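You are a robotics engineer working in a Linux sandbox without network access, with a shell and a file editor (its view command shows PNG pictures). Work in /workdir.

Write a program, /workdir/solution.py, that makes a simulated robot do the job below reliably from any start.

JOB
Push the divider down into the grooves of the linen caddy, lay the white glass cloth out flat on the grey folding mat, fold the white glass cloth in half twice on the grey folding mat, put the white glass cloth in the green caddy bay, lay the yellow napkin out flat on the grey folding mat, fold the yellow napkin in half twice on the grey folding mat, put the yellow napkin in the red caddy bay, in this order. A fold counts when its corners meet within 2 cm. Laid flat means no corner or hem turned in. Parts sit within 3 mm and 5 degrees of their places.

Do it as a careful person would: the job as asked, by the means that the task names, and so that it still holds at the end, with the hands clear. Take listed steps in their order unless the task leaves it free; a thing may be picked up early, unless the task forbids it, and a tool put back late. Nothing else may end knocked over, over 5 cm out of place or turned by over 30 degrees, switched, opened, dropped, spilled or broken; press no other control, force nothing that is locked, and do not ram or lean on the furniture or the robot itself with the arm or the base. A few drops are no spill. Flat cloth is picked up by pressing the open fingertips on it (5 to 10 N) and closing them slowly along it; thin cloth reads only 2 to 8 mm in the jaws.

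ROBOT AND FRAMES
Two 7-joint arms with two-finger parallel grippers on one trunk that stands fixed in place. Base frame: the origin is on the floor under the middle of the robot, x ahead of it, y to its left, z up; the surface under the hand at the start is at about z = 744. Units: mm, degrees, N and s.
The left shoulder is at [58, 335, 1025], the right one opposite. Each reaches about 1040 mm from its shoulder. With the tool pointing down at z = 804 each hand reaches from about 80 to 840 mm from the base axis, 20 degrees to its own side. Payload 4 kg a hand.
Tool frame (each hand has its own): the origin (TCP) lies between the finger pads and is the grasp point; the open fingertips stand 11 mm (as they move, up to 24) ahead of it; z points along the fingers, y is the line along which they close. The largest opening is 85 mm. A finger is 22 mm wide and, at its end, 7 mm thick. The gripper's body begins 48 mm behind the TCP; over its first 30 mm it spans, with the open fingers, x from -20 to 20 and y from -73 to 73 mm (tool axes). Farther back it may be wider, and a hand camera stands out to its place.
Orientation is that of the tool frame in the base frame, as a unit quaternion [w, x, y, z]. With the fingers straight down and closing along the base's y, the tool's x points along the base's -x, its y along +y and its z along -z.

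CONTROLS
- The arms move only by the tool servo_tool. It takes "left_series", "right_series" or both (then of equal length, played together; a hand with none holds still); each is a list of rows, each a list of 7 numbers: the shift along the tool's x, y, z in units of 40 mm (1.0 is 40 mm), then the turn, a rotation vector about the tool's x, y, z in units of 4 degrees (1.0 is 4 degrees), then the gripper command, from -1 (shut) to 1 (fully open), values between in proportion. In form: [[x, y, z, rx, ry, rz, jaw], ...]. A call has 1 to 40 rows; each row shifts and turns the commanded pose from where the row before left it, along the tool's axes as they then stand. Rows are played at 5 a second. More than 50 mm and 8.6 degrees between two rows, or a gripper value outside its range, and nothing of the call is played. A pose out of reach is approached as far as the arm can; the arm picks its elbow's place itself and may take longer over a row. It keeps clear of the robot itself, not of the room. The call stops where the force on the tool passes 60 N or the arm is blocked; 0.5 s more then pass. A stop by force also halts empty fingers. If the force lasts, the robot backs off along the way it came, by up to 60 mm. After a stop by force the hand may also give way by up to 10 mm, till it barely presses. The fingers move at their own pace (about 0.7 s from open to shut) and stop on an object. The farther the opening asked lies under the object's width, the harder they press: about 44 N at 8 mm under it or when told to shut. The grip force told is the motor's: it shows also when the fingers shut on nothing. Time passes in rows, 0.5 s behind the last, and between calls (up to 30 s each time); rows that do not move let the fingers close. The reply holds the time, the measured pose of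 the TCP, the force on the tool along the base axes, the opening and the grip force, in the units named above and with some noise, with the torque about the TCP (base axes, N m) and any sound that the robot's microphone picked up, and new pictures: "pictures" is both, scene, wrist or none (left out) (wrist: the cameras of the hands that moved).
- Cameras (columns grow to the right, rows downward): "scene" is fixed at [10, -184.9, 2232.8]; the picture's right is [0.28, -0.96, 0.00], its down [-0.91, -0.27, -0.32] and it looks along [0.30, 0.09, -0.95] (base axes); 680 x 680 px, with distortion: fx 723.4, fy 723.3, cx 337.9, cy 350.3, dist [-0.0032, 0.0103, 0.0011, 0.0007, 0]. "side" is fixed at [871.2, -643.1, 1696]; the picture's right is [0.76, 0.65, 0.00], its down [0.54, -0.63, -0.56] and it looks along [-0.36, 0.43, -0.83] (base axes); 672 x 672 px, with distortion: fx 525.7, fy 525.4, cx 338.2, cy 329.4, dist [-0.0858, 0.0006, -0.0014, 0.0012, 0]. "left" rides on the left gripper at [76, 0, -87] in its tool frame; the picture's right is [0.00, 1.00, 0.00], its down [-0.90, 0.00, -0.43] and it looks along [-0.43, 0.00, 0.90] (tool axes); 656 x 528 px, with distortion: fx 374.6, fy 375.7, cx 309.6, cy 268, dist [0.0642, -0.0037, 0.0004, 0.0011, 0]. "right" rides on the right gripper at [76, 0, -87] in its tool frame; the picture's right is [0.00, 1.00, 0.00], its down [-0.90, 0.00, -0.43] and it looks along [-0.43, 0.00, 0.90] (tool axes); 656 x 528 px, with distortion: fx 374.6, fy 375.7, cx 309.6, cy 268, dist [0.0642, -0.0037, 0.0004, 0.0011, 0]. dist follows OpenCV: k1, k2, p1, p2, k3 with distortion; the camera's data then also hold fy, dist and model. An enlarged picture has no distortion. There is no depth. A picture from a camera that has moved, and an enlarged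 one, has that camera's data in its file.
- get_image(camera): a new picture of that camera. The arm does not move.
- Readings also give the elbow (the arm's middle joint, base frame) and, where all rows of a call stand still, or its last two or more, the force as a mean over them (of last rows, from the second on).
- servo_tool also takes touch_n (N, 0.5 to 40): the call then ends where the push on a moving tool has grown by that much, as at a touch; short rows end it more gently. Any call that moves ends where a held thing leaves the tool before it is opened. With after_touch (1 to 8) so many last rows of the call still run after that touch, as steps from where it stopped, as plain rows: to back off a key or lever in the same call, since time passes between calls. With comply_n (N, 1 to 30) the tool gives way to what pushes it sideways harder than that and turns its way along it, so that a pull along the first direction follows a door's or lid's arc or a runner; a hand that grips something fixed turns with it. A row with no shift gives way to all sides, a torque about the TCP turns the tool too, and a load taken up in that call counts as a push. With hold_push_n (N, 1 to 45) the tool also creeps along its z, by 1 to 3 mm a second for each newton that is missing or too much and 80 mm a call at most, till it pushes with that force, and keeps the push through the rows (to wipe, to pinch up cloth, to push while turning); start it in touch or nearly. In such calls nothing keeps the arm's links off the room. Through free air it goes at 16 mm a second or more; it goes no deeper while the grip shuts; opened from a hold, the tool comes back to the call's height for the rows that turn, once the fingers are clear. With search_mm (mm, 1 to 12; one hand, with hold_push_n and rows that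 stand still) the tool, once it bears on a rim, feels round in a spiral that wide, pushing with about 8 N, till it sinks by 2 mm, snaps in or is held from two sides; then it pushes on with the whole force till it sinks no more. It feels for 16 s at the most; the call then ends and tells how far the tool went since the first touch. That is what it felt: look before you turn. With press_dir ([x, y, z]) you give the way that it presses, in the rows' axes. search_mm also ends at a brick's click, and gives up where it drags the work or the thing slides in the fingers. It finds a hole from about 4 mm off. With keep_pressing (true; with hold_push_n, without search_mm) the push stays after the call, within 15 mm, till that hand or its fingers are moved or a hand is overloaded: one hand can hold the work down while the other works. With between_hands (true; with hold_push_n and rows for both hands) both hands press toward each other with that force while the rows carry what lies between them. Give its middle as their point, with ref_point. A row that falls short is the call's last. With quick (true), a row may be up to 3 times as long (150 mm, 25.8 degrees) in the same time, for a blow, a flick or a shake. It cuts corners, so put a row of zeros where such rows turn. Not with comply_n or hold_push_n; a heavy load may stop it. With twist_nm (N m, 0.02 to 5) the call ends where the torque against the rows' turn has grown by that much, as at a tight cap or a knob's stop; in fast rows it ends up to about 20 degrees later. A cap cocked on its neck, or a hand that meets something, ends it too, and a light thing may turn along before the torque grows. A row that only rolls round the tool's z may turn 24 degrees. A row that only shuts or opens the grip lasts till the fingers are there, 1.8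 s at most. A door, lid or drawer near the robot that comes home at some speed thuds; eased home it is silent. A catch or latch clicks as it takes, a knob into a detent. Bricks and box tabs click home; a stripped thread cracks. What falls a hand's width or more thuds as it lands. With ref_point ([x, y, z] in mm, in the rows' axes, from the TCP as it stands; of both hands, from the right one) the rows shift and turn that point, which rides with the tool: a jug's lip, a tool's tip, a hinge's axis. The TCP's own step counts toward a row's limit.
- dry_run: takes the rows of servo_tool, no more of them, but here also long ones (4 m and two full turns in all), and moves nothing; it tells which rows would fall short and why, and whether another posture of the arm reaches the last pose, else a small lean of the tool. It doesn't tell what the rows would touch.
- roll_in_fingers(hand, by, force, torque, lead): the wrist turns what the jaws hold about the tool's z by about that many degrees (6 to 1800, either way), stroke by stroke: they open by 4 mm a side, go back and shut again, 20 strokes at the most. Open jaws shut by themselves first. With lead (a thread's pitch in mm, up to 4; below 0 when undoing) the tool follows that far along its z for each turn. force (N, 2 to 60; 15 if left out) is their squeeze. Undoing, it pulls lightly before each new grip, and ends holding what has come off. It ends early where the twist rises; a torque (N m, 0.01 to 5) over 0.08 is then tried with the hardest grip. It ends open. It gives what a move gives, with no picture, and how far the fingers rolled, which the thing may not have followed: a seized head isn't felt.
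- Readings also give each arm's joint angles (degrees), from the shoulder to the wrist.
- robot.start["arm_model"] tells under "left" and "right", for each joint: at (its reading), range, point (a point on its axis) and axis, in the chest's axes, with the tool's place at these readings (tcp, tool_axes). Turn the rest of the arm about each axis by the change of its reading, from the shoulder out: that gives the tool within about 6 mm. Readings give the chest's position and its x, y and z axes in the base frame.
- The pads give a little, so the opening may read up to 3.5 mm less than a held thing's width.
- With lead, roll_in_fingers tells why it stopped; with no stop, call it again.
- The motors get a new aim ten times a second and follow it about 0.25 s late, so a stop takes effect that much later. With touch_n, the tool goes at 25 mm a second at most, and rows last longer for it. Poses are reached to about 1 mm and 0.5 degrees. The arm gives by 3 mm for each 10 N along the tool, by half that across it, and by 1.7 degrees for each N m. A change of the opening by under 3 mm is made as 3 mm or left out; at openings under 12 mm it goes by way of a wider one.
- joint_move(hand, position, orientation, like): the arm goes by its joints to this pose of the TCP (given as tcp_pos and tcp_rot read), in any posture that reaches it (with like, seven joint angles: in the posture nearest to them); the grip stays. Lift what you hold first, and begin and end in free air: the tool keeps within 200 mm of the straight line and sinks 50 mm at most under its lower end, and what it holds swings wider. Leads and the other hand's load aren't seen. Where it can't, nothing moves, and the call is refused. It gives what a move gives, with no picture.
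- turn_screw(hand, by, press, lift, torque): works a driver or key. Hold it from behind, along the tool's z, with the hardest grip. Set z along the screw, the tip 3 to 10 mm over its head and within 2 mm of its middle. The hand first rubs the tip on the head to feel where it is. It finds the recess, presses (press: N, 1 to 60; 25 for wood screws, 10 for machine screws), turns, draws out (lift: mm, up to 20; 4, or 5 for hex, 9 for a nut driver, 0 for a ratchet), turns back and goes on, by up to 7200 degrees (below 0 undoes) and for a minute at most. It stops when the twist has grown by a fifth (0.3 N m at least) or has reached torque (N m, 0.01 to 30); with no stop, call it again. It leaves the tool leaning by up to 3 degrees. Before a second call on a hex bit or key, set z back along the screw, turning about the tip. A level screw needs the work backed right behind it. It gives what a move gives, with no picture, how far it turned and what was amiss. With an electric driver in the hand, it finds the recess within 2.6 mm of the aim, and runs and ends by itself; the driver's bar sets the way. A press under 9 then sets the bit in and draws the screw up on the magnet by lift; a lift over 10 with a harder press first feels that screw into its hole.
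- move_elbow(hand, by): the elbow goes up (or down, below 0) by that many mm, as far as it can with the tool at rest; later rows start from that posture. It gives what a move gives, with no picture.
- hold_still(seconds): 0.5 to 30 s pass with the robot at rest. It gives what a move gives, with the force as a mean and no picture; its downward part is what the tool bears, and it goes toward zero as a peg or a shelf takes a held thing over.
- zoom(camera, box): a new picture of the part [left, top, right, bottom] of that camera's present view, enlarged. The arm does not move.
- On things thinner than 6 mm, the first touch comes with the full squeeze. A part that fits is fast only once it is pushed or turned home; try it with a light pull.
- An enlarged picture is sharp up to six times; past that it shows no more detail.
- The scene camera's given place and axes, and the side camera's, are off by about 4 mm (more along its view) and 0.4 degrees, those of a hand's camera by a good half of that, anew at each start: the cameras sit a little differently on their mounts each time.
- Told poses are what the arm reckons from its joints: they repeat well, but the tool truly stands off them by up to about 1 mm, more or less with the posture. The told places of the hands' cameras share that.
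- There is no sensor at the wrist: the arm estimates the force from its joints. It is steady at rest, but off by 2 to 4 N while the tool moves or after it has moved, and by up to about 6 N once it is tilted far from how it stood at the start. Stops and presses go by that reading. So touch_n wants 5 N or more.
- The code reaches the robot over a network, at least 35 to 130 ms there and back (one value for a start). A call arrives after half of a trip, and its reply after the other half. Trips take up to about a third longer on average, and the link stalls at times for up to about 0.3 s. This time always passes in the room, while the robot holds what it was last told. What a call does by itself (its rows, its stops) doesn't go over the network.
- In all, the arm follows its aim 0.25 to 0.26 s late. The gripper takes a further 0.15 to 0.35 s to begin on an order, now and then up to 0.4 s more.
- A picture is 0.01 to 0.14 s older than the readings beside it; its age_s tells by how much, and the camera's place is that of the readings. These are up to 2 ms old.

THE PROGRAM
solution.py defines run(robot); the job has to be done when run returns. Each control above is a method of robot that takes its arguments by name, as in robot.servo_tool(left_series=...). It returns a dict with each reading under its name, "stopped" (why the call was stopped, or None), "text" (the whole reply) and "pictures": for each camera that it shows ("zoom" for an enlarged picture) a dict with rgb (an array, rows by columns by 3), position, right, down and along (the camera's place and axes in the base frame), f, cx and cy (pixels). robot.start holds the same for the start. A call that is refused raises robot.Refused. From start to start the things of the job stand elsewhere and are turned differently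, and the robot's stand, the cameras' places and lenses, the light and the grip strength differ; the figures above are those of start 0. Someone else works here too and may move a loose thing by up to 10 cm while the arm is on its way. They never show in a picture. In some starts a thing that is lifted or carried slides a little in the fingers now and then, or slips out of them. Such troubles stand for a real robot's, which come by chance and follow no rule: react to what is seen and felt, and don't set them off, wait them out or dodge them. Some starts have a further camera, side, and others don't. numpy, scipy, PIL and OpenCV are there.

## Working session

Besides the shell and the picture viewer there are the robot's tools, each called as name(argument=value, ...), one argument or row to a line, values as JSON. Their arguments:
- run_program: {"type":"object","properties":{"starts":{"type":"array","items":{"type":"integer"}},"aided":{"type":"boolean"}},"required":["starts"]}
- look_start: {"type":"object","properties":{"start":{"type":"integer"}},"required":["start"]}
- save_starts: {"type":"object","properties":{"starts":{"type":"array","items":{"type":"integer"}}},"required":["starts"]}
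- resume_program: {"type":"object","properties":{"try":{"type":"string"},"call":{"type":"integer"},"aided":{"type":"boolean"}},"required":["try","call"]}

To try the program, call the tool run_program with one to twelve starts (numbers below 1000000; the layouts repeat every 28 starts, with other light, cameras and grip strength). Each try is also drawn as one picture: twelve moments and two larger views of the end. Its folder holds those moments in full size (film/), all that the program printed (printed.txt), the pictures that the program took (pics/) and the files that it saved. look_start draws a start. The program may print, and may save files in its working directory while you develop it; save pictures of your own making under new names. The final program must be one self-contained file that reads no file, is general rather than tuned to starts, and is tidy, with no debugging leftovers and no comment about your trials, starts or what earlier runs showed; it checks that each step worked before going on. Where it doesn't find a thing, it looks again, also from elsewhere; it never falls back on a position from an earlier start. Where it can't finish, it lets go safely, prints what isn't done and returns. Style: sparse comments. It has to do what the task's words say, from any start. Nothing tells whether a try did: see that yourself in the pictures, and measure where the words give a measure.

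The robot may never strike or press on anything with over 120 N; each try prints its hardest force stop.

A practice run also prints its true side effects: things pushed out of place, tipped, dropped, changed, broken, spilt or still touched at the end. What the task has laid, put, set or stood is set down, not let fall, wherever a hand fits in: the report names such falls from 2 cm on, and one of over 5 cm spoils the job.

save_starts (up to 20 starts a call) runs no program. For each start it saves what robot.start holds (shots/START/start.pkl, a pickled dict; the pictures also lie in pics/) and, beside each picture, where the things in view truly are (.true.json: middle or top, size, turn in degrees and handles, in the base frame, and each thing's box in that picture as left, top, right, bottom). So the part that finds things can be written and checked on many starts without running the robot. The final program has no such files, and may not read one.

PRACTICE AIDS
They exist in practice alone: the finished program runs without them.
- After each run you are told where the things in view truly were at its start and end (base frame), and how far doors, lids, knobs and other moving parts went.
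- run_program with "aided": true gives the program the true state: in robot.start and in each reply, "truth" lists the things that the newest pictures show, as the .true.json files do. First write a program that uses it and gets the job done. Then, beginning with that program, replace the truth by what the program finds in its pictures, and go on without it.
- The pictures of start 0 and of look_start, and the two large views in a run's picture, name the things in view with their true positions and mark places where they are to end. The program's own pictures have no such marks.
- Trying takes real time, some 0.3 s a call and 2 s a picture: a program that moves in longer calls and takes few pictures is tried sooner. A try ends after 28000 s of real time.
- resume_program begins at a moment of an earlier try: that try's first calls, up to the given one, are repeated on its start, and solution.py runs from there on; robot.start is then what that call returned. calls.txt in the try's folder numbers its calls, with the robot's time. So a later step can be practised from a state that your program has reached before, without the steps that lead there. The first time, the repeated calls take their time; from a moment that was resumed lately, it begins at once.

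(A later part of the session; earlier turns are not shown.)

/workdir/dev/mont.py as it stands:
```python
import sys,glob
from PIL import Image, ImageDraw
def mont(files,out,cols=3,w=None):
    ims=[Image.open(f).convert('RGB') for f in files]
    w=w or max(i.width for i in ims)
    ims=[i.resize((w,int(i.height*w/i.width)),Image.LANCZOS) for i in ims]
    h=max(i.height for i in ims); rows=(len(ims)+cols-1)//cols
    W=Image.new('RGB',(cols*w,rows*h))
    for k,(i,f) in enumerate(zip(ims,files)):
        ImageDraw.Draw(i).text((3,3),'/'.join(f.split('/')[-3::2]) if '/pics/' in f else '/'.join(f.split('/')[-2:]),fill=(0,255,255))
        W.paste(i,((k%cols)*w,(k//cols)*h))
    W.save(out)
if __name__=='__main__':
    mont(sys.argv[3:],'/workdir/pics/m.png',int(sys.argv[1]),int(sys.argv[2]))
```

```bash
cd /workdir; ls -la --time-style=full-iso runs/062_start6 | head -20; ls -la --time-style=full-iso runs/062_start6/pics | awk '{print $7,$9}' | sed -n '4,200p' | awk 'NR%12==0' | head; for n in 0 1 3 6 8 10 13 14 18 23 25 27; do echo -n "$n: "; tail -1 runs/062_start$n/calls.txt | cut -c1-80; done; cat dev/dbg.py
```

```text
total 25216
drwxr-xr-x   4 agent agent    4096 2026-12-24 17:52:38.383306701 +0000 .
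drwxr-xr-x 452 agent agent   20480 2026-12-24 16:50:21.447170119 +0000 ..
-rw-r--r--   1 agent agent    8208 1970-01-01 00:00:00.000000000 +0000 calls.txt
drwxr-xr-x   2 agent agent    4096 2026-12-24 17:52:38.339306700 +0000 film
-rw-r--r--   1 agent agent  987699 1970-01-01 00:00:00.000000000 +0000 film.png
-rw-r--r--   1 agent agent    5362 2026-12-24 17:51:04.811303281 +0000 log.txt
-rw-r--r--   1 agent agent 1581106 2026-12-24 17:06:44.899718355 +0000 note001.pkl
-rw-r--r--   1 agent agent 1530886 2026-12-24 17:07:33.486944779 +0000 note002.pkl
-rw-r--r--   1 agent agent 1565470 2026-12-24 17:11:24.975324321 +0000 note003.pkl
-rw-r--r--   1 agent agent 1315654 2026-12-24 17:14:44.538297016 +0000 note004.pkl
-rw-r--r--   1 agent agent 1314514 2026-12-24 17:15:52.174767695 +0000 note005.pkl
-rw-r--r--   1 agent agent     863 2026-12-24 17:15:52.179206774 +0000 note006.pkl
-rw-r--r--   1 agent agent 1172199 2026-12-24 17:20:25.759402538 +0000 note007.pkl
-rw-r--r--   1 agent agent     800 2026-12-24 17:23:04.622984759 +0000 note008.pkl
-rw-r--r--   1 agent agent     801 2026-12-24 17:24:39.529807472 +0000 note009.pkl
-rw-r--r--   1 agent agent 1177791 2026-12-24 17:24:44.542669083 +0000 note010.pkl
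-rw-r--r--   1 agent agent 1174071 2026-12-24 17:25:26.027247040 +0000 note011.pkl
-rw-r--r--   1 agent agent 1517707 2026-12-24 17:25:43.462755231 +0000 note012.pkl
-rw-r--r--   1 agent agent 1505911 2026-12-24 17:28:44.159674011 +0000 note013.pkl
00:00:00.000000000 005_right.png
00:00:00.000000000 017_right.png
00:00:00.000000000 073_right.png
00:00:00.000000000 103_right.png
00:00:00.000000000 144_right.png
00:00:00.000000000 162_right.png
00:00:00.000000000 228_right.png
00:00:00.000000000 283_left.png
00:00:00.000000000 349_right.png
00:00:00.000000000 405_left.png
0: 276 714.8 s servo_tool
1: 216 526.5 s servo_tool
3: 209 528.6 s servo_tool
6: 363 943.5 s servo_tool
8: 325 765.1 s servo_tool
10: 277 681.3 s servo_tool
13: 268 681.9 s servo_tool
14: 212 541.2 s servo_tool
18: 201 515.6 s servo_tool
23: 216 539.2 s servo_tool
25: 208 528.4 s servo_tool
27: 212 538.5 s servo_tool

import os, re, time
T0 = time.time()
def log(*a):
    with open('log.txt', 'a') as f: print('[%d]' % (time.time() - T0), *a, file=f)
def I(v): return np.round(np.array(v, float)).astype(int).tolist()
def startno():
    return int(re.search(r'start(\d+)', os.getcwd()).group(1))
SEEN = {}
def thing(b, name):
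    for t in b.now.get('truth', []): SEEN[t['name']] = t
    for n, t in SEEN.items():
        if name in n: return t
def corners(b, name): return np.array(thing(b, name)['own_corners'])
def state(b, name, tag=''):
    t = thing(b, name); log(tag, I(t['own_corners']), t['top_z'], t['lies_open'], 't', b.now['clock'])
def grips(b): return [(b.width(h), b.now[h + '_finger_force']) for h in HANDS]
def variant():
    import fcntl, json
    with open('/workdir/dev/queue.txt', 'r+') as f:
        fcntl.flock(f, fcntl.LOCK_EX); L = f.read().splitlines(); f.seek(0); f.truncate(); f.write('\n'.join(L[1:]))
    log('VARIANT', L[0]); return eval('dict(' + L[0] + ')')
def resumed(robot):
    if 'arm_model' not in robot.start:
        import pickle; s = pickle.load(open('/workdir/shots/0/start.pkl', 'rb'))
        for k in ('arm_model', 'chest position'): robot.start.setdefault(k, s[k])
    return Arms(robot)
def peek(b, p, half=170, cam='side'):
    import json
    if cam not in b.robot.start['pictures']: cam = 'scene'
    v = View(b.robot.start['pictures'][cam])
    c = v.pixels(np.array(p, float)); r = half * v.f[0] / norm(p - v.eye)
    b.call('zoom', camera=cam, box=[int(max(0, c[0] - r)), int(max(0, c[1] - r)), int(min(670, c[0] + r)), int(min(670, c[1] + r))])
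def aim(b, h, target, way, dist=260, down=40):
    # point the wrist camera at target from direction `way` (level, from target to camera)
    d = -(unit(way) * math.cos(math.radians(down)) + UP * math.sin(math.radians(down)))
    right = unit(np.cross(d, UP)); dn = np.cross(d, right)
    cam = np.array([[0, 1, 0], [-.9, 0, -.43], [-.43, 0, .9]]); cam /= np.linalg.norm(cam, axis=1)[:, None]
    F = np.array([right, dn, d]).T @ cam
    u, _, vt = np.linalg.svd(F); F = u @ vt
    return (np.array(target) - d * dist - F @ np.array([76, 0, -87.]), F, 85)
_call = Arms.call
def _logged(self, control, **k):
    r = _call(self, control, **k)
    s = r.get('stopped'); snd = re.findall(r'[^\n]*(?:sound|thud|click)[^\n]*', r['text'])
    if (s and 'as was asked' not in s) or snd: log('  !!', r.get('clock'), (s or '')[:110], snd)
    return r
Arms.call = _logged
NOTES = []
def note(c, tag, *extra):
    import pickle
    t = thing(c.arms, c.colour)
    if t is None: return
    C = np.array(t['own_corners']); way = getattr(c, 'way', None); d = dict(tag=tag, colour=c.colour, C=C, way=way, mat=c.mat, t=dict(t))
    spread = max(norm(p - q) for p in C for q in C)
    if tag == 'see':
        v, o = extra; d.update(view=dict(picture={k: v.picture[k] for k in v.picture}, mount=c.eyes.mount['left' if v.grey is c.eyes.grey['left'] else 'right'], grey=v.grey), points=o.points.astype(np.float32), near=c.near)
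    elif extra: d['extra'] = extra
    if spread < 90 and way is not None:
        G = (C - C.mean(0)) @ np.array([-way, -left_of(way)]).T
        log(c.colour, tag, 'a', I(G[:, 0]), 'b', I(G[:, 1]), 'SPREAD', round(spread), 'at', I(C.mean(0) - c.mat), t['top_z'], t['lies_open'], 't', round(c.arms.now['clock']))
    elif norm(C[0] - C[3]) < 70:
        v = unit(flat(C[1] + C[2] - C[0] - C[3])); M = np.array([np.cross(UP, v), v]).T
        log(c.colour, tag, 'gapL', I((C[3] - C[0]) @ M), 'gapR', I((C[2] - C[1]) @ M), 'len', round(norm(C[0] - C[1])), round(norm(C[2] - C[3])), I(C[2:] - c.mat), t['top_z'], t['lies_open'], 't', round(c.arms.now['clock']),
            [I((p - C.mean(0)) @ M) for p in extra] if tag == 'spots' else '')
    else:
        e = ''
        if tag == 'see' and len(o.points) > 99:
            E = o.corners(o.axis(X)); e = [I((min(E, key=lambda q: norm(q - p)) - p)[:2]) for p in C], o.whole
        log(c.colour, tag, I(C - c.mat), t['top_z'], t['lies_open'], 'err', e, 't', round(c.arms.now['clock']))
    NOTES.append(d); pickle.dump(d, open('note%03d.pkl' % len(NOTES), 'wb'))

_follow = Arms.follow
def _flogged(self, paths, *a, **k):
    r = _follow(self, paths, *a, **k)
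    if not r['stopped'] and not {'hold_push_n', 'comply_n', 'touch_n'} & set(k):
        off = {h: I(self.place(h) - paths[h][-1][0]) for h in paths if norm(self.place(h) - paths[h][-1][0]) > 11}
        if off: log('  SHORT', off, [(I(self.place(h)), I(self.now[h + '_joint angles'])) for h in off], 'REACH' if 'out of reach' in r['text'] else '')
    return r
Arms.follow = _flogged
def sides(C): return [round(norm(C[i] - C[(i + 1) % 4])) for i in range(4)]
def zoom_at(b, p, half=220, cam='side'):
    if cam not in b.robot.start['pictures']: cam = 'scene'
    v = View(b.robot.start['pictures'][cam], np.zeros(6), 1)
    c = v.pixels(np.array(p, float)); r = half * v.f[0] / norm(p - v.eye)
    b.call('zoom', camera=cam, box=[int(max(0, c[0] - r)), int(max(0, c[1] - r)), int(min(670, c[0] + r)), int(min(670, c[1] + r))])

def hang_note(c, way, tag='hang'):
    b = c.arms; C = corners(b, c.colour); m = (b.tip('left') + b.tip('right')) / 2; u = left_of(way)
    log(' ', tag, 's', I((C - m) @ way), 'b', I((C - m) @ -u), 'z', I(C[:, 2] - 745), grips(b))
    zoom_at(b, m - UP * 80, 150)
def stage(c, way, tag):
    C = corners(c.arms, c.colour)
    if tag == 'flat': c.C0 = C; return
    log('  stage', tag, 'in', I((C - c.C0) @ way * (1, -1, -1, 1)), 'b', I((C - c.C0) @ -left_of(way)), I(c.arms.force('left') @ np.c_[left_of(way), UP]), I(c.arms.force('right') @ np.c_[left_of(way), UP]))
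    if tag == 'pinched': zoom_at(c.arms, c.arms.tip('right') + left_of(way) * 50, 110)
```

```bash
cd /workdir; head -c 5000 runs/062_start6/log.txt; echo; sed -n 1,75p runs/062_start6/calls.txt | cut -c1-200
```

```text
[107] divider at [747, -59, 745] [0, 0, 100] 49
[216]   SHORT {'right': [0, 0, -16]} [([519, -534, 903], [-16, 34, 12, 88, -8, 59, -52])] 
[216] divider home False 92
[257] divider at [519, -538, 745] [0, 0, 100] 109
[357]   SHORT {'right': [-1, 1, -17]} [([522, -533, 902], [-17, 34, 11, 87, -7, 60, -53])] 
[357] divider home False 147
[398] divider at [521, -540, 745] [0, 0, 100] 165
[501]   SHORT {'right': [0, 0, -15]} [([523, -534, 904], [-17, 34, 12, 87, -8, 60, -53])] 
[501] divider home False 202
[545] divider at [521, -541, 745] [0, 0, 100] 220
[648]   SHORT {'right': [0, 0, -16]} [([524, -535, 904], [-16, 34, 12, 87, -8, 60, -53])] 
[648] divider home False 259
[697] divider at [694, -417, 740] [-98, -6, 18] 275
[731]   drag right [-38, 59, 0]
[844] divider at [512, -535, 764] [17, 3, 99] 333
[946] divider at [485, -118, 745] [0, 0, 100] 375
[1060]   SHORT {'right': [-1, 0, -14]} [([517, -534, 886], [-16, 35, 13, 90, -8, 56, -50])] 
[1060] divider home True 417
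[1076] white see [[-183, 529, -3], [-167, 168, 1], [114, 172, 2], [97, 533, -2]] 746.0 1.0 err ([[2, -3], [-4, 0], [3, -2], [-1, -3]], np.True_) t 424
[1076]   drag left [-2, 66, 0]
[1125] white see [[-170, 548, -3], [-180, 233, -3], [78, 176, 2], [108, 534, -2]] 763.0 0.96 err ([[2, -2], [1, 0], [2, -2], [0, -3]], np.True_) t 436
[1218]   pinch [(2.4, 26.0), (2.4, 25.6)]
[1356] white see [[-155, 154, 1], [-145, -184, 1], [128, -194, 1], [122, 167, 1]] 756.0 1.0 err ([[-1, 1], [0, -2], [3, -1], [1, 1]], np.True_) t 479
[1356] flat? [341, 277, 363, 279] 0.976 [106, 100, 99, 100] OK
[1454]   pinch [(2.4, 25.5), (2.4, 26.4)]
[1556] white see gapL [5, 6] gapR [7, 14] len 353 361 [[-41, -186, 1], [-128, 164, 1]] 762.0 0.53 t 516 
[1556] strip ok
[1556]   drag right [3, -12, 0]
[1592]   drag right [4, 1, 0]
[1623] white see gapL [9, 1] gapR [5, 10] len 353 361 [[-40, -189, 1], [-129, 161, 1]] 761.0 0.53 t 533 
[1623] spans [6.4 3.4 8.8]
[1623] white spots gapL [9, 1] gapR [5, 10] len 353 361 [[-40, -189, 1], [-129, 161, 1]] 761.0 0.53 t 533 [[119, 3], [-11, 2]]
[1749]   pinch [(1.9, 25.8), (2.4, 25.6)]
[1897] white see a [5, -4, 0, 0] b [6, 2, 2, -10] SPREAD 16 at [-103, 94, 3] 767.0 0.26 t 586
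[1897] ledges [3, 3, 2, 2] one 2.4
[1898] judge 1.0 E [3, 3, 2, 2] L [1, -3, -7] W [4, -2, 5] 0.98 OK
[2056]   pinch [(85.2, 0.0), (6.5, 7.3)]
[2056] white gripped a [3, -5, 0, 2] b [6, 1, 2, -10] SPREAD 16 at [-103, 94, 3] 767.0 0.25 t 617
[2151] white released a [0, -4, 0, 4] b [10, -1, -1, -8] SPREAD 18 at [-53, -276, 6] 768.0 0.27 t 628
[2156] white see a [0, -4, 0, 4] b [10, -1, -1, -8] SPREAD 18 at [-53, -276, 6] 768.0 0.27 t 630
[2156]   drag right [-2, 15, 0]
[2197] white see a [0, -1, 1, 0] b [9, 0, 0, -8] SPREAD 17 at [-53, -269, 6] 768.0 0.27 t 639
[2198] judge 1.2 E [4, 2, 4, 0] L [-5, -6, -4] W [6, 1, 10] 0.99 OK
[2198] DONE white 639
[2215] yellow see [[72, 560, -3], [48, 259, -3], [350, 229, -3], [374, 531, -2]] 742.0 1.0 err ([[1, -2], [2, 1], [-1, 1], [1, -3]], np.True_) t 646
[2295]   pinch [(1.9, 25.8), (1.9, 25.8)]
[2395] yellow see [[-156, 151, 1], [-167, -142, 1], [132, -166, 1], [145, 134, 2]] 750.0 1.0 err ([[3, -2], [2, -1], [1, 1], [0, 0]], np.True_) t 687
[2395] flat? [292, 299, 299, 299] 0.966 [97, 91, 93, 91] OK
[2473]   pinch [(1.9, 25.8), (1.9, 25.9)]
[2566] yellow see gapL [6, 4] gapR [5, 7] len 298 300 [[-58, -151, 1], [-124, 142, 1]] 758.0 0.53 t 726 
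[2566] strip ok
[2566]   drag right [2, -7, 0]
[2601]   drag right [9, 2, 0]
[2641] yellow see gapL [8, -3] gapR [0, 6] len 291 300 [[-58, -151, 1], [-124, 142, 1]] 758.0 0.53 t 743 
[2641] spans [-0.8 -3.2  2.9]
[2641] yellow spots gapL [8, -3] gapR [0, 6] len 291 300 [[-58, -151, 1], [-124, 142, 1]] 758.0 0.53 t 743 [[131, 4], [-7, 2]]
[2761]   pinch [(1.7, 26.2), (1.9, 26.0)]
[2907] yellow see a [4, -4, -2, 2] b [8, -6, -8, 5] SPREAD 17 at [-104, 77, 2] 772.0 0.27 t 794
[2907] ledges [9, 0, 0, 4] one 1.9
[2907]   drag right [7, -12, 0]
[2950] yellow see a [3, -3, -2, 2] b [5, -2, -5, 2] SPREAD 11 at [-100, 77, 2] 769.0 0.26 t 804
[2950] judge 1.0 E [3, 0, 0, 2] L [-1, -4, -6] W [-4, -3, 3] 0.95 OK
[3056]   pinch [(84.7, 0.1), (3.6, 16.1)]
[3056] yellow gripped a [3, -4, -2, 3] b [5, -3, -4, 1] SPREAD 11 at [-101, 79, 2] 774.0 0.25 t 826
[3184] yellow released a [-4, -2, 1, 4] b [13, -7, -7, 1] SPREAD 21 at [-23, -490, 4] 778.0 0.27 t 840
[3189] yellow see a [-4, -2, 1, 4] b [13, -7, -7, 1] SPREAD 21 at [-23, -490, 4] 778.0 0.27 t 842
[3189] judge 1.2 E [9, 0, 0, 0] L [2, -3, -3] W [-1, 2, 16] 0.99 REDO
[3344]   pinch [(84.7, 0.1), (1.9, 25.9)]
[3525] yellow see [[-32, 63, 14], [-42, 58, 9], [-17, 63, 1], [-86, 157, 1]] 787.0 0.26 err ([[38, 69], [-37, -66], [23, 69], [-12, -42]], np.True_) t 889
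[3525] TAKEN OUT
[3529]   drag left [[-35, -9, 0], [9, 321, 0]]
[3627] yellow see [[-58, 249, -3], [-58, 236, -3], [-50, 203, 2], [-127, 405, -3]] 791.0 0.34 err ([[-41, -48], [-41, -35], [-49, -2], [8, 27]], np.True_) t 910
[3631]   drag right [-45, -19, 0]
[3689] yellow see [[-98, 
1 8.3 s joint_move
2 16.6 s joint_move
3 18.8 s servo_tool
4 23.4 s servo_tool
5 27.2 s servo_tool
6 31.0 s servo_tool
7 36.6 s servo_tool
8 39.4 s servo_tool
9 42.7 s servo_tool
10 46.5 s servo_tool
11 48.6 s servo_tool
12 51.3 s servo_tool
13 53.8 s servo_tool
14 57.1 s servo_tool
15 58.5 s servo_tool
16 59.6 s servo_tool
17 64.4 s servo_tool
18 66.2 s servo_tool
19 68.9 s servo_tool
20 73.0 s servo_tool
21 74.0 s servo_tool
22 75.4 s servo_tool
23 77.1 s servo_tool
24 79.3 s servo_tool
25 82.2 s servo_tool
26 83.3 s servo_tool
27 86.9 s servo_tool
28 88.4 s servo_tool
29 90.5 s servo_tool
30 91.5 s servo_tool
31 97.6 s servo_tool
32 99.6 s servo_tool
33 108.8 s servo_tool
34 111.6 s servo_tool
35 114.0 s servo_tool
36 117.1 s servo_tool
37 118.5 s servo_tool
38 119.6 s servo_tool
39 121.4 s servo_tool
40 123.3 s servo_tool
41 125.5 s servo_tool
42 129.5 s servo_tool
43 130.5 s servo_tool
44 131.8 s servo_tool
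45 133.4 s servo_tool
46 135.6 s servo_tool
47 137.8 s servo_tool
48 138.9 s servo_tool
49 142.5 s servo_tool
50 143.9 s servo_tool
51 146.0 s servo_tool
52 147.0 s servo_tool
53 152.9 s servo_tool
54 154.9 s servo_tool
55 164.6 s servo_tool
56 167.4 s servo_tool
57 169.8 s servo_tool
58 172.9 s servo_tool
59 174.3 s servo_tool
60 175.5 s servo_tool
61 177.2 s servo_tool
62 179.1 s servo_tool
63 181.4 s servo_tool
64 185.5 s servo_tool
65 186.7 s servo_tool
66 188.0 s servo_tool
67 189.6 s servo_tool
68 191.8 s servo_tool
69 193.5 s servo_tool
70 194.5 s servo_tool
71 198.0 s servo_tool
72 199.4 s servo_tool
73 201.6 s servo_tool
74 202.5 s servo_tool
75 208.5 s servo_tool
```

```bash
cd /workdir; python3 - <<'E'
import re,glob
for run in ('060','061','062'):
  for d in sorted(glob.glob(f'runs/{run}_start*')):
    P=[(int(m.group(1)),int(m.group(2))) for l in open(d+'/log.txt') if (m:=re.match(r'\[(\d+)\].* t (\d+)',l))]
    if P: print(d[5:], [P[i] for i in range(0,len(P),max(1,len(P)//5))], P[-1])
E
grep -n "" runs/062_start8/log.txt | sed -n '30,90p' | cut -c1-210
```

```text
060_start1 [(126, 94), (413, 192), (594, 257), (676, 284), (919, 370), (1104, 432), (1211, 460)] (1211, 460)
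060_start12 [(139, 95), (478, 210), (855, 305), (1033, 372), (1366, 480)] (1513, 514)
060_start14 [(128, 94), (472, 211), (807, 312), (912, 341), (1313, 475), (1600, 557)] (1603, 559)
060_start16 [(144, 98), (450, 197), (652, 262), (718, 280), (1001, 375), (1348, 470), (1491, 503)] (1491, 503)
060_start17 [(139, 95), (636, 248), (1120, 392), (1492, 514), (1645, 563), (2117, 715)] (2271, 765)
060_start18 [(235, 154), (583, 265), (912, 358), (1098, 429), (1482, 545)] (1769, 597)
060_start19 [(125, 95), (436, 203), (751, 295), (870, 328), (1156, 429), (1458, 517)] (1462, 519)
060_start20 [(133, 94), (455, 201), (727, 282), (830, 313), (1120, 408), (1465, 504)] (1546, 517)
060_start21 [(128, 96), (432, 198), (649, 279), (831, 332), (1125, 442), (1367, 521)] (1436, 533)
060_start3 [(212, 147), (736, 321), (1155, 474), (1518, 572), (1989, 738)] (2333, 843)
060_start4 [(130, 97), (464, 208), (711, 288), (873, 353), (1172, 455), (1360, 504)] (1360, 504)
060_start6 [(279, 190), (629, 298), (903, 383), (1062, 443), (1399, 551), (1584, 600)] (1666, 616)
061_start0 [(99, 56), (273, 111), (453, 166), (636, 220), (765, 253), (903, 287)] (903, 287)
061_start1 [(110, 56), (494, 142), (707, 199), (1037, 262), (1310, 304), (1595, 349)] (1595, 349)
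061_start12 [(110, 58), (331, 127), (509, 182), (694, 234), (815, 267), (933, 299)] (1007, 315)
061_start13 [(110, 60), (378, 138), (428, 156), (657, 218), (809, 258)] (877, 275)
061_start19 [(106, 58), (311, 115), (510, 176), (686, 227), (838, 266), (1028, 304)] (1097, 320)
061_start2 [(116, 59), (370, 113), (626, 171), (840, 224), (986, 252), (1170, 289)] (1259, 305)
061_start21 [(107, 58), (283, 113), (465, 168), (651, 218), (777, 250), (939, 289)] (1025, 305)
061_start3 [(116, 59), (294, 113), (481, 172), (638, 216), (811, 256), (1034, 302)] (1034, 302)
061_start4 [(120, 62), (303, 118), (499, 175), (687, 229), (811, 262), (943, 296)] (983, 316)
061_start5 [(108, 59), (284, 114), (457, 170), (608, 217), (773, 258), (968, 299)] (968, 299)
061_start7 [(105, 59), (280, 114), (471, 171), (631, 222), (719, 250), (908, 298)] (1005, 321)
061_start9 [(100, 57), (283, 115), (455, 172), (622, 223), (715, 250), (883, 291)] (951, 325)
062_start0 [(232, 97), (781, 205), (1372, 312), (1976, 424), (2653, 547), (3514, 712)] (3514, 712)
062_start1 [(230, 98), (728, 195), (1084, 263), (1224, 292), (1451, 343), (2245, 465)] (2491, 523)
062_start10 [(232, 98), (827, 212), (1320, 305), (1868, 412), (2360, 502), (3550, 678)] (3550, 678)
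062_start13 [(228, 96), (760, 206), (1330, 312), (2117, 458), (2442, 525), (3203, 659)] (3263, 678)
062_start14 [(217, 97), (520, 158), (715, 198), (1140, 277), (1564, 360), (2058, 454), (2416, 538)] (2416, 538)
062_start18 [(504, 214), (961, 308), (1280, 379), (1422, 406), (1833, 479)] (1929, 512)
062_start23 [(220, 98), (551, 169), (806, 224), (1358, 319), (1681, 375), (2071, 457)] (2406, 536)
062_start25 [(218, 96), (684, 186), (978, 250), (1152, 280), (1621, 362), (2349, 487)] (2508, 525)
062_start27 [(486, 204), (618, 234), (1064, 316), (1176, 346), (1451, 400), (1630, 433), (1967, 495)] (2147, 535)
062_start3 [(239, 100), (864, 220), (1331, 303), (1638, 368), (2224, 479), (2458, 525)] (2458, 525)
062_start6 [(1076, 424), (1623, 533), (2197, 639), (2641, 743), (3189, 842)] (3736, 940)
062_start8 [(210, 94), (828, 225), (1286, 320), (2018, 476), (2423, 567), (2913, 673)] (3384, 762)
30:[1176] judge 1.0 E [0, 0, 2, 2] L [4, 33, -60] W [2, 22, 28] 1.15 REDO
31:[1183]   drag left [[-35, -8, 0], [5, 380, 0]]
32:[1286] white see [[-142, 478, -3], [-105, 172, 1], [-14, 181, 1], [-15, 343, -3]] 778.0 0.46 err ([[1, -2], [-19, -23], [63, -45], [-72, 122]], np.True_) t 320
33:[1290]   drag right [-45, -18, 0]
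34:[1348] white see [[-159, 465, -3], [-129, 164, 1], [-13, 180, 1], [-15, 343, -3]] 785.0 0.52 err ([[2, -3], [-37, -17], [38, -64], [-11, 45]], np.True_) t 339
35:[1348] OPENED
36:[1423]   pinch [(2.4, 21.3), (2.4, 20.9)]
37:[1506]   SHORT {'left': [2, -10, 4]} [([308, -83, 800], [47, 41, -17, 100, 17, 40, -73])] 
38:[1550] white see [[-150, 158, 1], [-111, -109, 8], [110, -202, 1], [118, 141, 5]] 763.0 0.92 err ([[0, 2], [-38, -20], [1, 0], [2, 3]], np.True_) t 379
39:[1550] flat? [290, 270, 347, 270] 0.903 [93, 113, 110, 97] NO
40:[1629]   pinch [(2.4, 20.6), (2.4, 20.7)]
41:[1747] white see [[-125, 185, 1], [-126, -164, 1], [146, -181, 1], [147, 165, 2]] 755.0 0.99 err ([[-1, 1], [-1, 0], [2, 0], [0, 3]], np.True_) t 419
42:[1747] flat? [350, 276, 349, 274] 0.974 [97, 107, 96, 99] OK
43:[1839]   pinch [(2.4, 20.7), (2.4, 20.8)]
44:[1948] white see gapL [-4, 17] gapR [5, 21] len 353 358 [[-46, -176, 1], [-126, 173, 1]] 761.0 0.53 t 459 
45:[1948] strip ok
46:[1948]   drag right [3, -12, 0]
47:[1982]   drag right [4, 1, 0]
48:[2018] white see gapL [5, 9] gapR [2, 12] len 355 358 [[-47, -177, 1], [-126, 172, 1]] 761.0 0.53 t 476 
49:[2018]   drag right [2, -10, 0]
50:[2057] white see gapL [11, 2] gapR [1, 6] len 354 359 [[-47, -178, 1], [-127, 172, 1]] 763.0 0.53 t 487 
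51:[2057] spans [ 3.6  3.1 11.1]
52:[2057] white spots gapL [11, 2] gapR [1, 6] len 354 359 [[-47, -178, 1], [-127, 172, 1]] 763.0 0.53 t 487 [[120, 1], [-10, -2]]
53:[2179]   pinch [(1.9, 21.3), (2.4, 20.3)]
54:[2288] white see a [5, -6, -2, 3] b [5, -2, -1, -2] SPREAD 13 at [-108, 109, 3] 766.0 0.27 t 541
55:[2289] ledges [5, 2, 2, 0] one 2.4
56:[2289] judge 1.0 E [5, 2, 2, 0] L [1, 0, 0] W [6, 3, 5] 1.01 OK
57:[2335]   pinch [(85.3, 0.0), (4.9, 21.1)]
58:[2335] white gripped a [4, -7, -1, 4] b [5, -2, -1, -2] SPREAD 14 at [-108, 110, 3] 766.0 0.26 t 557
59:[2423] white released a [0, -3, -1, 4] b [9, -4, -3, -3] SPREAD 15 at [-117, -294, 7] 770.0 0.27 t 567
60:[2427] white see a [0, -3, -1, 4] b [9, -4, -3, -3] SPREAD 15 at [-117, -294, 7] 770.0 0.27 t 569
61:[2427] judge 1.2 E [6, 2, 3, 4] L [3, 0, 1] W [5, 5, 12] 1.04 OK
62:[2427] DONE white 569
63:[2444] yellow see [[65, 502, -3], [62, 200, 2], [365, 190, -3], [369, 492, -2]] 746.0 1.0 err ([[2, -1], [1, 2], [-1, 1], [0, -1]], np.True_) t 577
64:[2445]   drag left [-20, 30, 0]
65:[2477] yellow see [[68, 528, -3], [32, 234, -3], [331, 187, -3], [369, 487, -2]] 747.0 1.0 err ([[1, -2], [3, 1], [-1, 2], [0, 0]], np.True_) t 588
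66:[2556]   pinch [(1.9, 21.2), (1.9, 20.9)]
67:[2689] yellow see [[-154, 140, 2], [-166, -149, 1], [134, -168, 1], [145, 134, 2]] 750.0 1.0 err ([[2, 1], [1, 2], [0, 2], [0, 1]], np.True_) t 632
68:[2689] flat? [288, 299, 301, 297] 0.974 [102, 96, 97, 92] OK
69:[2715]   !! 639.6 stopped in row 3 (left hand): the held thing left the tool; the commanded pose is now the measured one []
70:[2799]   pinch [(1.9, 20.5), (1.9, 20.7)]
71:[2913] yellow see gapL [5, 4] gapR [5, 4] len 297 297 [[-68, -145, 1], [-138, 144, 1]] 758.0 0.53 t 673 
72:[2913] strip ok
73:[2913]   drag right [2, -7, 0]
74:[2942]   drag right [9, 2, 0]
75:[2977] yellow see gapL [6, -3] gapR [1, 4] len 290 297 [[-68, -145, 1], [-138, 144, 1]] 758.0 0.53 t 691 
76:[2977] spans [-3.2 -3.2  4. ]
77:[2977] yellow spots gapL [6, -3] gapR [1, 4] len 290 297 [[-68, -145, 1], [-138, 144, 1]] 758.0 0.53 t 691 [[132, 2], [-6, 0]]
78:[3139]   pinch [(4.3, 2.9), (0.0, 16.6)]
79:[3175]   SHORT {'right': [-1, 1, 25]} [([328, -194, 795], [-153, -27, -175, 133, -5, 20, 176])] REACH
80:[3213]   pinch [(4.3, 2.4), (0.0, 16.6)]
81:[3329]   pinch [(4.3, 2.2), (0.0, 17.0)]
82:[3366] REDO misfold
83:[3384] yellow see gapL [4, 0] gapR [11, 11] len 284 295 [[-45, -138, 1], [-123, 146, 1]] 776.0 0.48 t 762 
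84:[3384] TROUBLE time
```

```bash
cd /workdir; for d in runs/05[89]_start* runs/06[012]_start*; do awk -v d=${d#runs/} '/ gripped a/{g=$0} / released a/{r=$0; sub(/^\[[0-9]*\] /,"",g); sub(/ at .*/,"",g); sub(/^\[[0-9]*\] [a-z]* /,"",r); sub(/ t [0-9]*$/,"",r); print d, g, "->", r}' $d/log.txt; done | sed -e 's/, / /g' -e 's/gripped//' -e 's/released//' -e 's/SPREAD/S/g' -e 's/_start/:/' | sort -k2,2 -s | cut -c1-140
```

```text
060:1 white  a [0 -3 0 2] b [5 2 3 -9] S 14 ->  a [-15 2 5 8] b [18 -3 -2 -13] S 38 at [-153 -325 5] 774.0 0.27
060:12 white  a [-1 -5 2 4] b [8 -1 -1 -6] S 15 ->  a [1 -6 0 4] b [10 -2 -2 -5] S 15 at [-101 -285 6] 771.0 0.26
060:14 white  a [2 -5 0 4] b [6 1 -3 -4] S 10 ->  a [4 -6 -1 4] b [11 -2 -4 -4] S 16 at [-147 -291 5] 770.0 0.27
060:16 white  a [4 -8 1 3] b [6 3 1 -10] S 17 ->  a [5 -7 0 3] b [7 2 0 -9] S 16 at [-111 -285 6] 769.0 0.26
060:17 white  a [3 -5 -1 2] b [8 -1 -3 -5] S 13 ->  a [2 -3 -2 3] b [9 0 -3 -5] S 14 at [-101 -294 6] 769.0 0.27
060:18 white  a [3 -8 0 5] b [0 0 -1 2] S 14 ->  a [0 -5 1 4] b [6 -3 -4 1] S 12 at [-58 -469 6] 768.0 0.27
060:19 white  a [5 -9 -3 7] b [3 2 -1 -4] S 17 ->  a [3 -5 -3 5] b [6 0 -2 -4] S 11 at [-119 -297 6] 769.0 0.27
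060:20 white  a [5 -13 -2 9] b [1 2 0 -2] S 22 ->  a [2 -7 -1 5] b [5 -1 -2 -2] S 13 at [-117 -273 6] 771.0 0.26
060:21 white  a [7 -11 0 5] b [-1 1 0 0] S 18 ->  a [2 -6 0 5] b [3 -1 -1 0] S 11 at [-108 -280 6] 773.0 0.28
060:3 white  a [3 -5 0 2] b [5 4 3 -12] S 18 ->  a [4 -5 -3 4] b [7 3 2 -12] S 18 at [92 -297 6] 772.0 0.26
060:4 white  a [0 -5 0 5] b [7 -2 -3 -2] S 12 ->  a [1 -5 -1 4] b [9 -3 -4 -1] S 14 at [-112 -279 6] 770.0 0.27
060:6 white  a [4 -6 1 2] b [7 1 1 -9] S 16 ->  a [3 -5 0 3] b [8 0 -1 -7] S 18 at [-42 -269 10] 774.0 0.26
062:0 white  a [4 -9 0 5] b [3 0 -1 -2] S 14 ->  a [-2 -3 0 5] b [8 -2 -3 -2] S 12 at [53 -312 6] 770.0 0.27
062:10 white  a [3 -7 0 4] b [2 -2 0 0] S 12 ->  a [-2 -3 0 5] b [8 -4 -3 -1] S 13 at [-139 -309 6] 770.0 0.27
062:13 white  a [1 -4 0 3] b [7 0 0 -7] S 15 ->  a [0 -3 -1 4] b [9 -1 -2 -6] S 16 at [-131 -333 6] 768.0 0.27
062:18 white  a [-1 -5 0 5] b [8 0 -1 -7] S 16 ->  a [-11 0 3 8] b [18 -5 -5 -8] S 33 at [-48 -284 6] 780.0 0.27
062:23 white  a [2 -9 2 5] b [0 6 1 -7] S 19 ->  a [1 -5 1 2] b [5 3 0 -9] S 22 at [8 -252 14] 770.0 0.27
062:25 white  a [8 -15 2 5] b [9 -19 0 10] S 36 ->  a [-1 -8 5 5] b [14 -11 -8 5] S 25 at [81 -340 6] 773.0 0.28
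062:3 white  a [1 -6 0 4] b [3 -1 -2 0] S 10 ->  a [-1 -4 -1 5] b [6 -3 -3 -1] S 11 at [83 -295 6] 770.0 0.27
062:6 white  a [3 -5 0 2] b [6 1 2 -10] S 16 ->  a [0 -4 0 4] b [10 -1 -1 -8] S 18 at [-53 -276 6] 768.0 0.27
062:8 white  a [4 -7 -1 4] b [5 -2 -1 -2] S 14 ->  a [0 -3 -1 4] b [9 -4 -3 -3] S 15 at [-117 -294 7] 770.0 0.27
060:1 yellow  a [8 -17 6 3] b [0 -2 5 -2] S 25 ->  a [9 -12 3 1] b [-2 0 6 -4] S 21 at [53 -317 4] 776.0 0.27
060:12 yellow  a [1 -2 -2 2] b [2 2 -3 -2] S 7 ->  a [0 -2 -2 4] b [8 0 -6 -2] S 14 at [84 -299 6] 770.0 0.27
060:14 yellow  a [-14 16 5 -6] b [4 3 1 -7] S 31 ->  a [-30 22 12 -3] b [15 -1 -2 -11] S 54 at [51 -304 5] 773.0 0.28
060:16 yellow  a [13 -4 4 -14] b [-7 -6 11 2] S 29 ->  a [6 -3 9 -12] b [-1 -6 6 0] S 21 at [87 -317 4] 775.0 0.27
060:18 yellow  a [7 -5 -4 2] b [-1 5 2 -6] S 14 ->  a [1 -3 -3 5] b [8 0 -2 -6] S 15 at [-36 -678 5] 766.0 0.27
060:19 yellow  a [-6 1 2 2] b [-3 8 8 -13] S 21 ->  a [-13 9 9 -5] b [3 4 2 -9] S 22 at [70 -319 6] 765.0 0.29
060:20 yellow  a [-2 -4 6 1] b [3 -6 4 -2] S 14 ->  a [-6 -4 8 2] b [10 -3 1 -8] S 19 at [101 -297 6] 781.0 0.27
060:21 yellow  a [29 -22 -8 1] b [-22 3 -9 28] S 57 ->  a [19 -20 -3 3] b [-8 -1 -11 20] S 40 at [95 -300 4] 782.0 0.29
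060:4 yellow  a [26 -20 -6 0] b [-6 -5 -11 21] S 46 ->  a [24 -20 -8 4] b [-1 -4 -8 13] S 44 at [75 -313 4] 789.0 0.28
060:6 yellow  a [-10 2 2 7] b [8 3 2 -12] S 27 ->  a [-27 8 8 10] b [18 1 -1 -18] S 51 at [-23 -478 4] 765.0 0.29
062:0 yellow  a [5 -5 0 0] b [-4 3 7 -6] S 13 ->  a [0 -4 2 2] b [-3 3 7 -8] S 15 at [-162 -328 5] 773.0 0.28
062:10 yellow  a [0 -4 1 3] b [-3 4 -2 1] S 9 ->  a [-4 1 2 0] b [1 1 -1 -1] S 7 at [62 -306 5] 782.0 0.27
062:13 yellow  a [-1 -1 1 2] b [6 -1 -5 -1] S 12 ->  a [-12 2 3 6] b [16 -6 -8 -2] S 29 at [55 -324 4] 777.0 0.27
062:3 yellow  a [15 0 -12 -3] b [0 -5 3 2] S 27 ->  a [10 1 -11 0] b [4 -5 1 -1] S 22 at [-131 -275 4] 775.0 0.26
062:6 yellow  a [3 -4 -2 3] b [5 -3 -4 1] S 11 ->  a [-4 -2 1 4] b [13 -7 -7 1] S 21 at [-23 -490 4] 778.0 0.27
```

```bash
cd /workdir; ls runs/062_start6/pics | grep png | head -40 | tr '\n' ' '; echo; grep -h SHORT runs/05[5-9]_start*/log.txt runs/06*_start*/log.txt -H | grep -E "\[-?1[0-9][0-9], " | cut -c1-170 | head -20; head -8 runs/060_start6/log.txt | cut -c1-150;  head -12 runs/062_start18/log.txt | cut -c1-150; head -6 runs/062_start23/log.txt | cut -c1-150; head -8 runs/060_start18/log.txt | cut -c1-150
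```

```text
000_left.png 000_right.png 000_scene.png 000_side.png 005_left.png 005_right.png 006_right.png 008_right.png 009_right.png 013_left.png 016_right.png 017_right.png 027_right.png 044_right.png 046_right.png 047_right.png 056_right.png 073_right.png 074_right.png 076_right.png 085_right.png 100_right.png 102_right.png 103_right.png 112_right.png 126_right.png 128_right.png 129_right.png 143_right.png 144_right.png 145_right.png 146_right.png 148_right.png 160_right.png 161_right.png 162_right.png 170_right.png 185_left.png 186_left.png 193_left.png 
runs/062_start8/log.txt:[3175]   SHORT {'right': [-1, 1, 25]} [([328, -194, 795], [-153, -27, -175, 133, -5, 20, 176])] REACH
[64] divider at [747, -59, 745] [0, 0, 100] 49
[125]   SHORT {'right': [0, 0, -15]} [([519, -533, 903], [-13, 34, 17, 88, -11, 59, -50])] 
[125] divider home False 88
[156] divider at [520, -534, 758] [12, 1, 99] 104
[210] divider at [486, -118, 745] [0, 0, 100] 144
[269]   SHORT {'right': [0, 0, -15]} [([523, -533, 885], [-11, 36, 21, 89, -14, 58, -47])] 
[269] divider home True 183
[279] white see [[-183, 529, -3], [-167, 168, 1], [114, 172, 2], [97, 533, -2]] 746.0 1.0 err ([[2, -3], [-8, 2], [0, -4], [-1, -3]], np.True_) t 190
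[99] divider at [817, 82, 745] [0, 0, 100] 49
[188]   SHORT {'right': [0, 1, -12]} [([626, -435, 876], [-33, 35, -24, 106, 10, 14, 13])] 
[209]   SHORT {'right': [0, 0, -18]} [([625, -436, 900], [-5, 43, 12, 71, -8, 67, -67])] 
[209] divider home False 91
[232] divider at [633, -442, 771] [-26, -3, 97] 99
[322] divider at [586, -13, 745] [0, 0, 100] 138
[351]   !! 150.7 stopped in row 12 (right hand): the held thing left the tool; the commanded pose is now the measured one ['heard: thud']
[390] divider at [595, -177, 745] [0, 0, 100] 167
[469]   SHORT {'right': [1, 0, -11]} [([629, -440, 862], [-9, 46, 4, 73, -2, 62, 20])] 
[492]   SHORT {'right': [0, 0, -17]} [([625, -440, 883], [2, 45, 25, 72, -20, 67, -58])] 
[492] divider home True 208
[504] white see [[-141, 614, -3], [-229, 268, -28], [27, 181, 2], [126, 529, -3]] 747.0 1.0 err ([[0, -2], [25, -10], [0, 0], [-3, 0]], np.True_) t 21
[100] divider at [716, -55, 745] [0, 0, 100] 49
[203]   SHORT {'right': [0, 0, -16]} [([557, -522, 884], [-12, 39, 15, 82, -11, 60, -57])] 
[203] divider home True 91
[220] white see [[-228, 557, -9], [-152, 205, 3], [124, 256, -2], [46, 609, -3]] 747.0 1.0 err ([[25, 2], [-3, -2], [-1, 2], [-2, -2]], np.True_) t 98
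[220]   drag left [34, -12, 0]
[252]   drag left [-20, 30, 0]
[69] divider at [818, 84, 745] [0, 0, 100] 50
[89]   SHORT {'right': [1, -1, -28]} [([789, 82, 841], [19, 84, -49, 4, 22, 74, 79])] REACH
[131]   SHORT {'right': [1, 0, -14]} [([617, -641, 875], [-58, 46, -33, 86, 5, 31, 43])] 
[165] divider at [588, -15, 745] [0, 0, 100] 106
[213]   SHORT {'right': [0, 1, -13]} [([615, -641, 861], [-36, 54, -16, 56, 14, 70, 29])] 
[228]   SHORT {'right': [0, 0, -22]} [([611, -642, 878], [-28, 52, 4, 55, -4, 73, -50])] 
[228] divider home True 148
[235] white see [[-142, 614, -3], [-230, 268, -28], [26, 181, 2], [125, 529, -3]] 747.0 1.0 err ([[1, -3], [26, -12], [-1, -2], [-3, -1]], np.True_) t
```

```bash
cd /workdir; P=runs/062_start6/pics; python3 dev/mont.py 3 520 $P/027_right.png $P/044_right.png $P/046_right.png $P/047_right.png $P/056_right.png runs/060_start6/pics/044_right.png 2>&1 | tail -2; ls runs/060_start6/pics | grep png | head -20 | tr '\n' ' '; grep -i -A3 "caddy\|divider" shots/6/pics/000_scene.true.json | head -60
```

```text
000_left.png 000_right.png 000_scene.png 000_side.png 005_left.png 005_right.png 006_right.png 008_right.png 009_right.png 013_left.png 016_right.png 017_right.png 027_right.png 044_right.png 046_right.png 047_right.png 061_right.png 062_right.png 064_right.png 073_right.png {"time_s": 0.0, "things": [{"name": "linen caddy", "centre": [518.0, -532.0, 761.0], "size": [236.0, 406.0, 42.0], "yaw": -173.0, "tilt": 0, "foot_top_z": [740.0, 782.0], "box": [358, 349, 596, 587]}, {"name": "divider", "centre": [746.0, -59.0, 781.0], "size": [218.0, 8.0, 70.0], "yaw": -74.0, "tilt": 0, "foot_top_z": [746.0, 816.0], "box": [423, 227, 455, 261]}, {"name": "white glass cloth", "centre": [455.0, 252.0, 742.0], "corners": [[302.0, 433.0, 741.0], [318.0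, 72.0, 745.0], [599.0, 76.0, 746.0], [582.0, 437.0, 742.0]], "top_z": 746.0, "own_corners": [[302.0, 433.0, 741.0], [318.0, 72.0, 745.0], [599.0, 76.0, 746.0], [582.0, 437.0, 742.0]], "lies_open": 1.0, "box": [133, 125, 324, 294]}, {"name": "grey folding mat", "top": [485.0, -95.0, 744.0], "size": [430.0, 350.0], "yaw": -90.0}, {"name": "green caddy bay", "top": [506.0, -433.0, 747.0], "size": [214.0, 186.0], "yaw": -173.0}, {"name": "yellow napkin", "centre": [701.0, 295.0, 740.0], "corners": [[533.0, 163.0, 741.0], [835.0, 133.0, 741.0], [859.0, 435.0, 742.0], [557.0, 464.0, 741.0]], "top_z": 742.0, "own_corners": [[557.0, 464.0, 741.0], [533.0, 163.0, 741.0], [835.0, 133.0, 741.0], [859.0, 435.0, 742.0]], "lies_open": 1.0, "box": [221, 72, 388, 202]}, {"name": "red caddy bay", "top": [530.0, -631.0, 747.0], "size": [214.0, 186.0], "yaw": -173.0}, {"name": "leaflet", "centre": [790.0, -409.0, 873.0], "size": [420.0, 193.0, 265.0], "yaw": -87.0, "tilt": 0, "foot_top_z": [740.0, 1005.0], "box": [431, 192, 689, 445]}]}
```

View /workdir/pics/m.png

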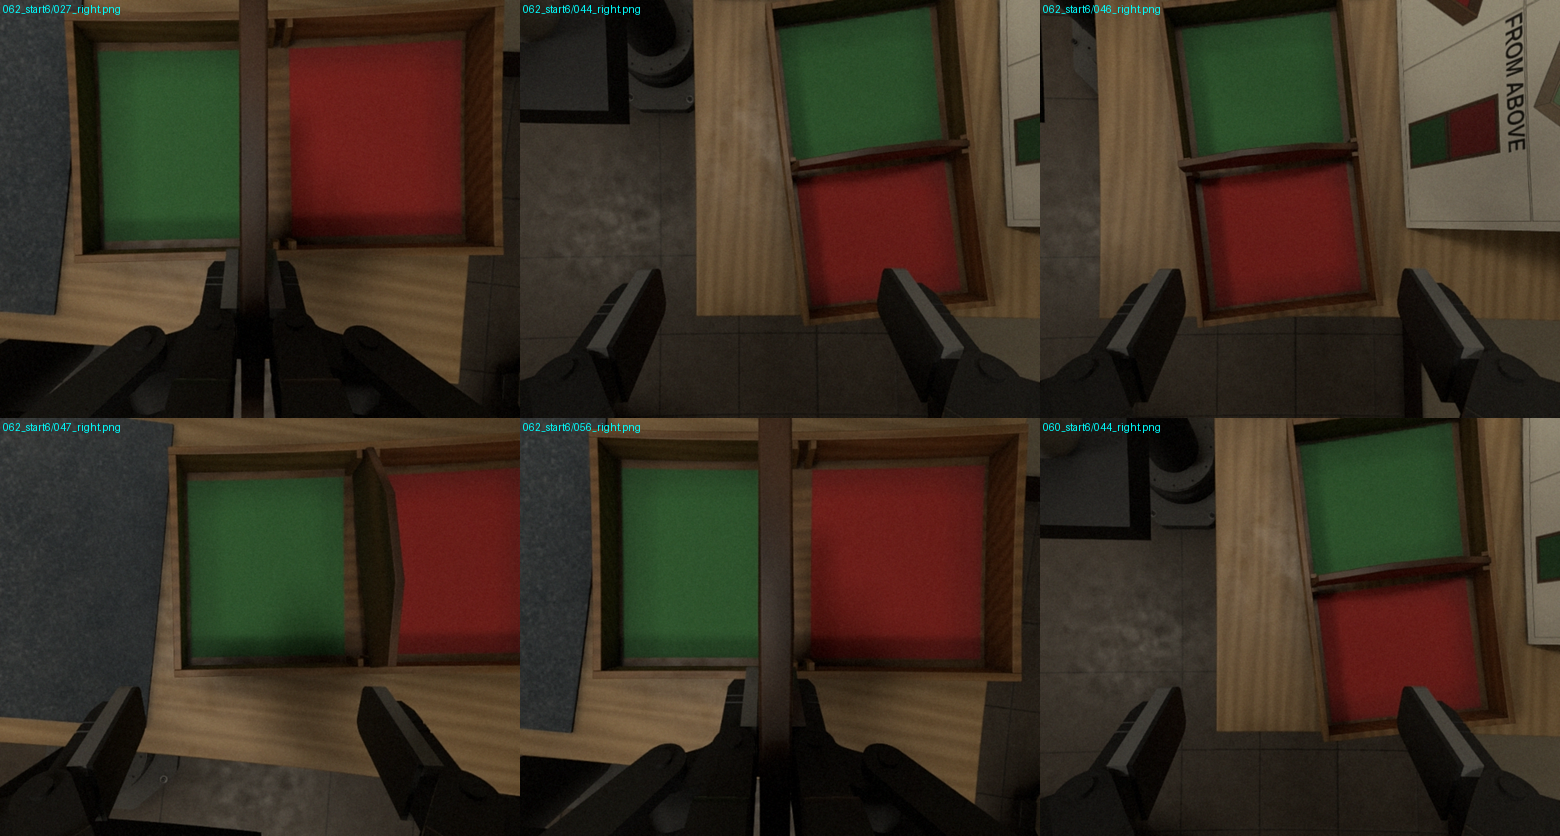

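```bash
cd /workdir; python3 - <<'E'
from PIL import Image, ImageEnhance
import numpy as np
def crop(f,cx,cy,h=45):
    im=Image.open(f).convert('RGB').crop((cx-h,cy-h,cx+h,cy+h)).resize((380,380),Image.BICUBIC)
    return Image.fromarray((255*(np.array(im)/255.)**0.6).astype('uint8'))
s=656/520
P='runs/062_start6/pics/'
L=[crop(P+'044_right.png',int((795-520)*s),int(165*s)),crop(P+'044_right.png',int((965-520)*s),int(145*s)),crop(P+'046_right.png',int((1188-1040)*s),int(165*s)),crop(P+'046_right.png',int((1352-1040)*s),int(148*s)),
crop(P+'047_right.png',int(375*s),int((655-418)*s)),crop(P+'047_right.png',int(368*s),int((462-418)*s)),crop('runs/060_start6/pics/044_right.png',int((1318-1040)*s),int((580-418)*s)),crop('runs/060_start6/pics/044_right.png',int((1485-1040)*s),int((562-418)*s))]
M=Image.new('RGB',(1520,760))
for i,im in enumerate(L): M.paste(im,(380*(i%4),380*(i//4)))
M.save('pics/m.png')
E
ls runs/062_start18/pics | grep png | head -20 | tr '\n' ' '
```

```text
000_left.png 000_right.png 000_scene.png 000_side.png 005_left.png 005_right.png 006_right.png 008_right.png 009_right.png 013_left.png 016_right.png 017_right.png 027_right.png 044_right.png 046_right.png 059_right.png 060_right.png 062_right.png 074_right.png 075_right.png 
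```

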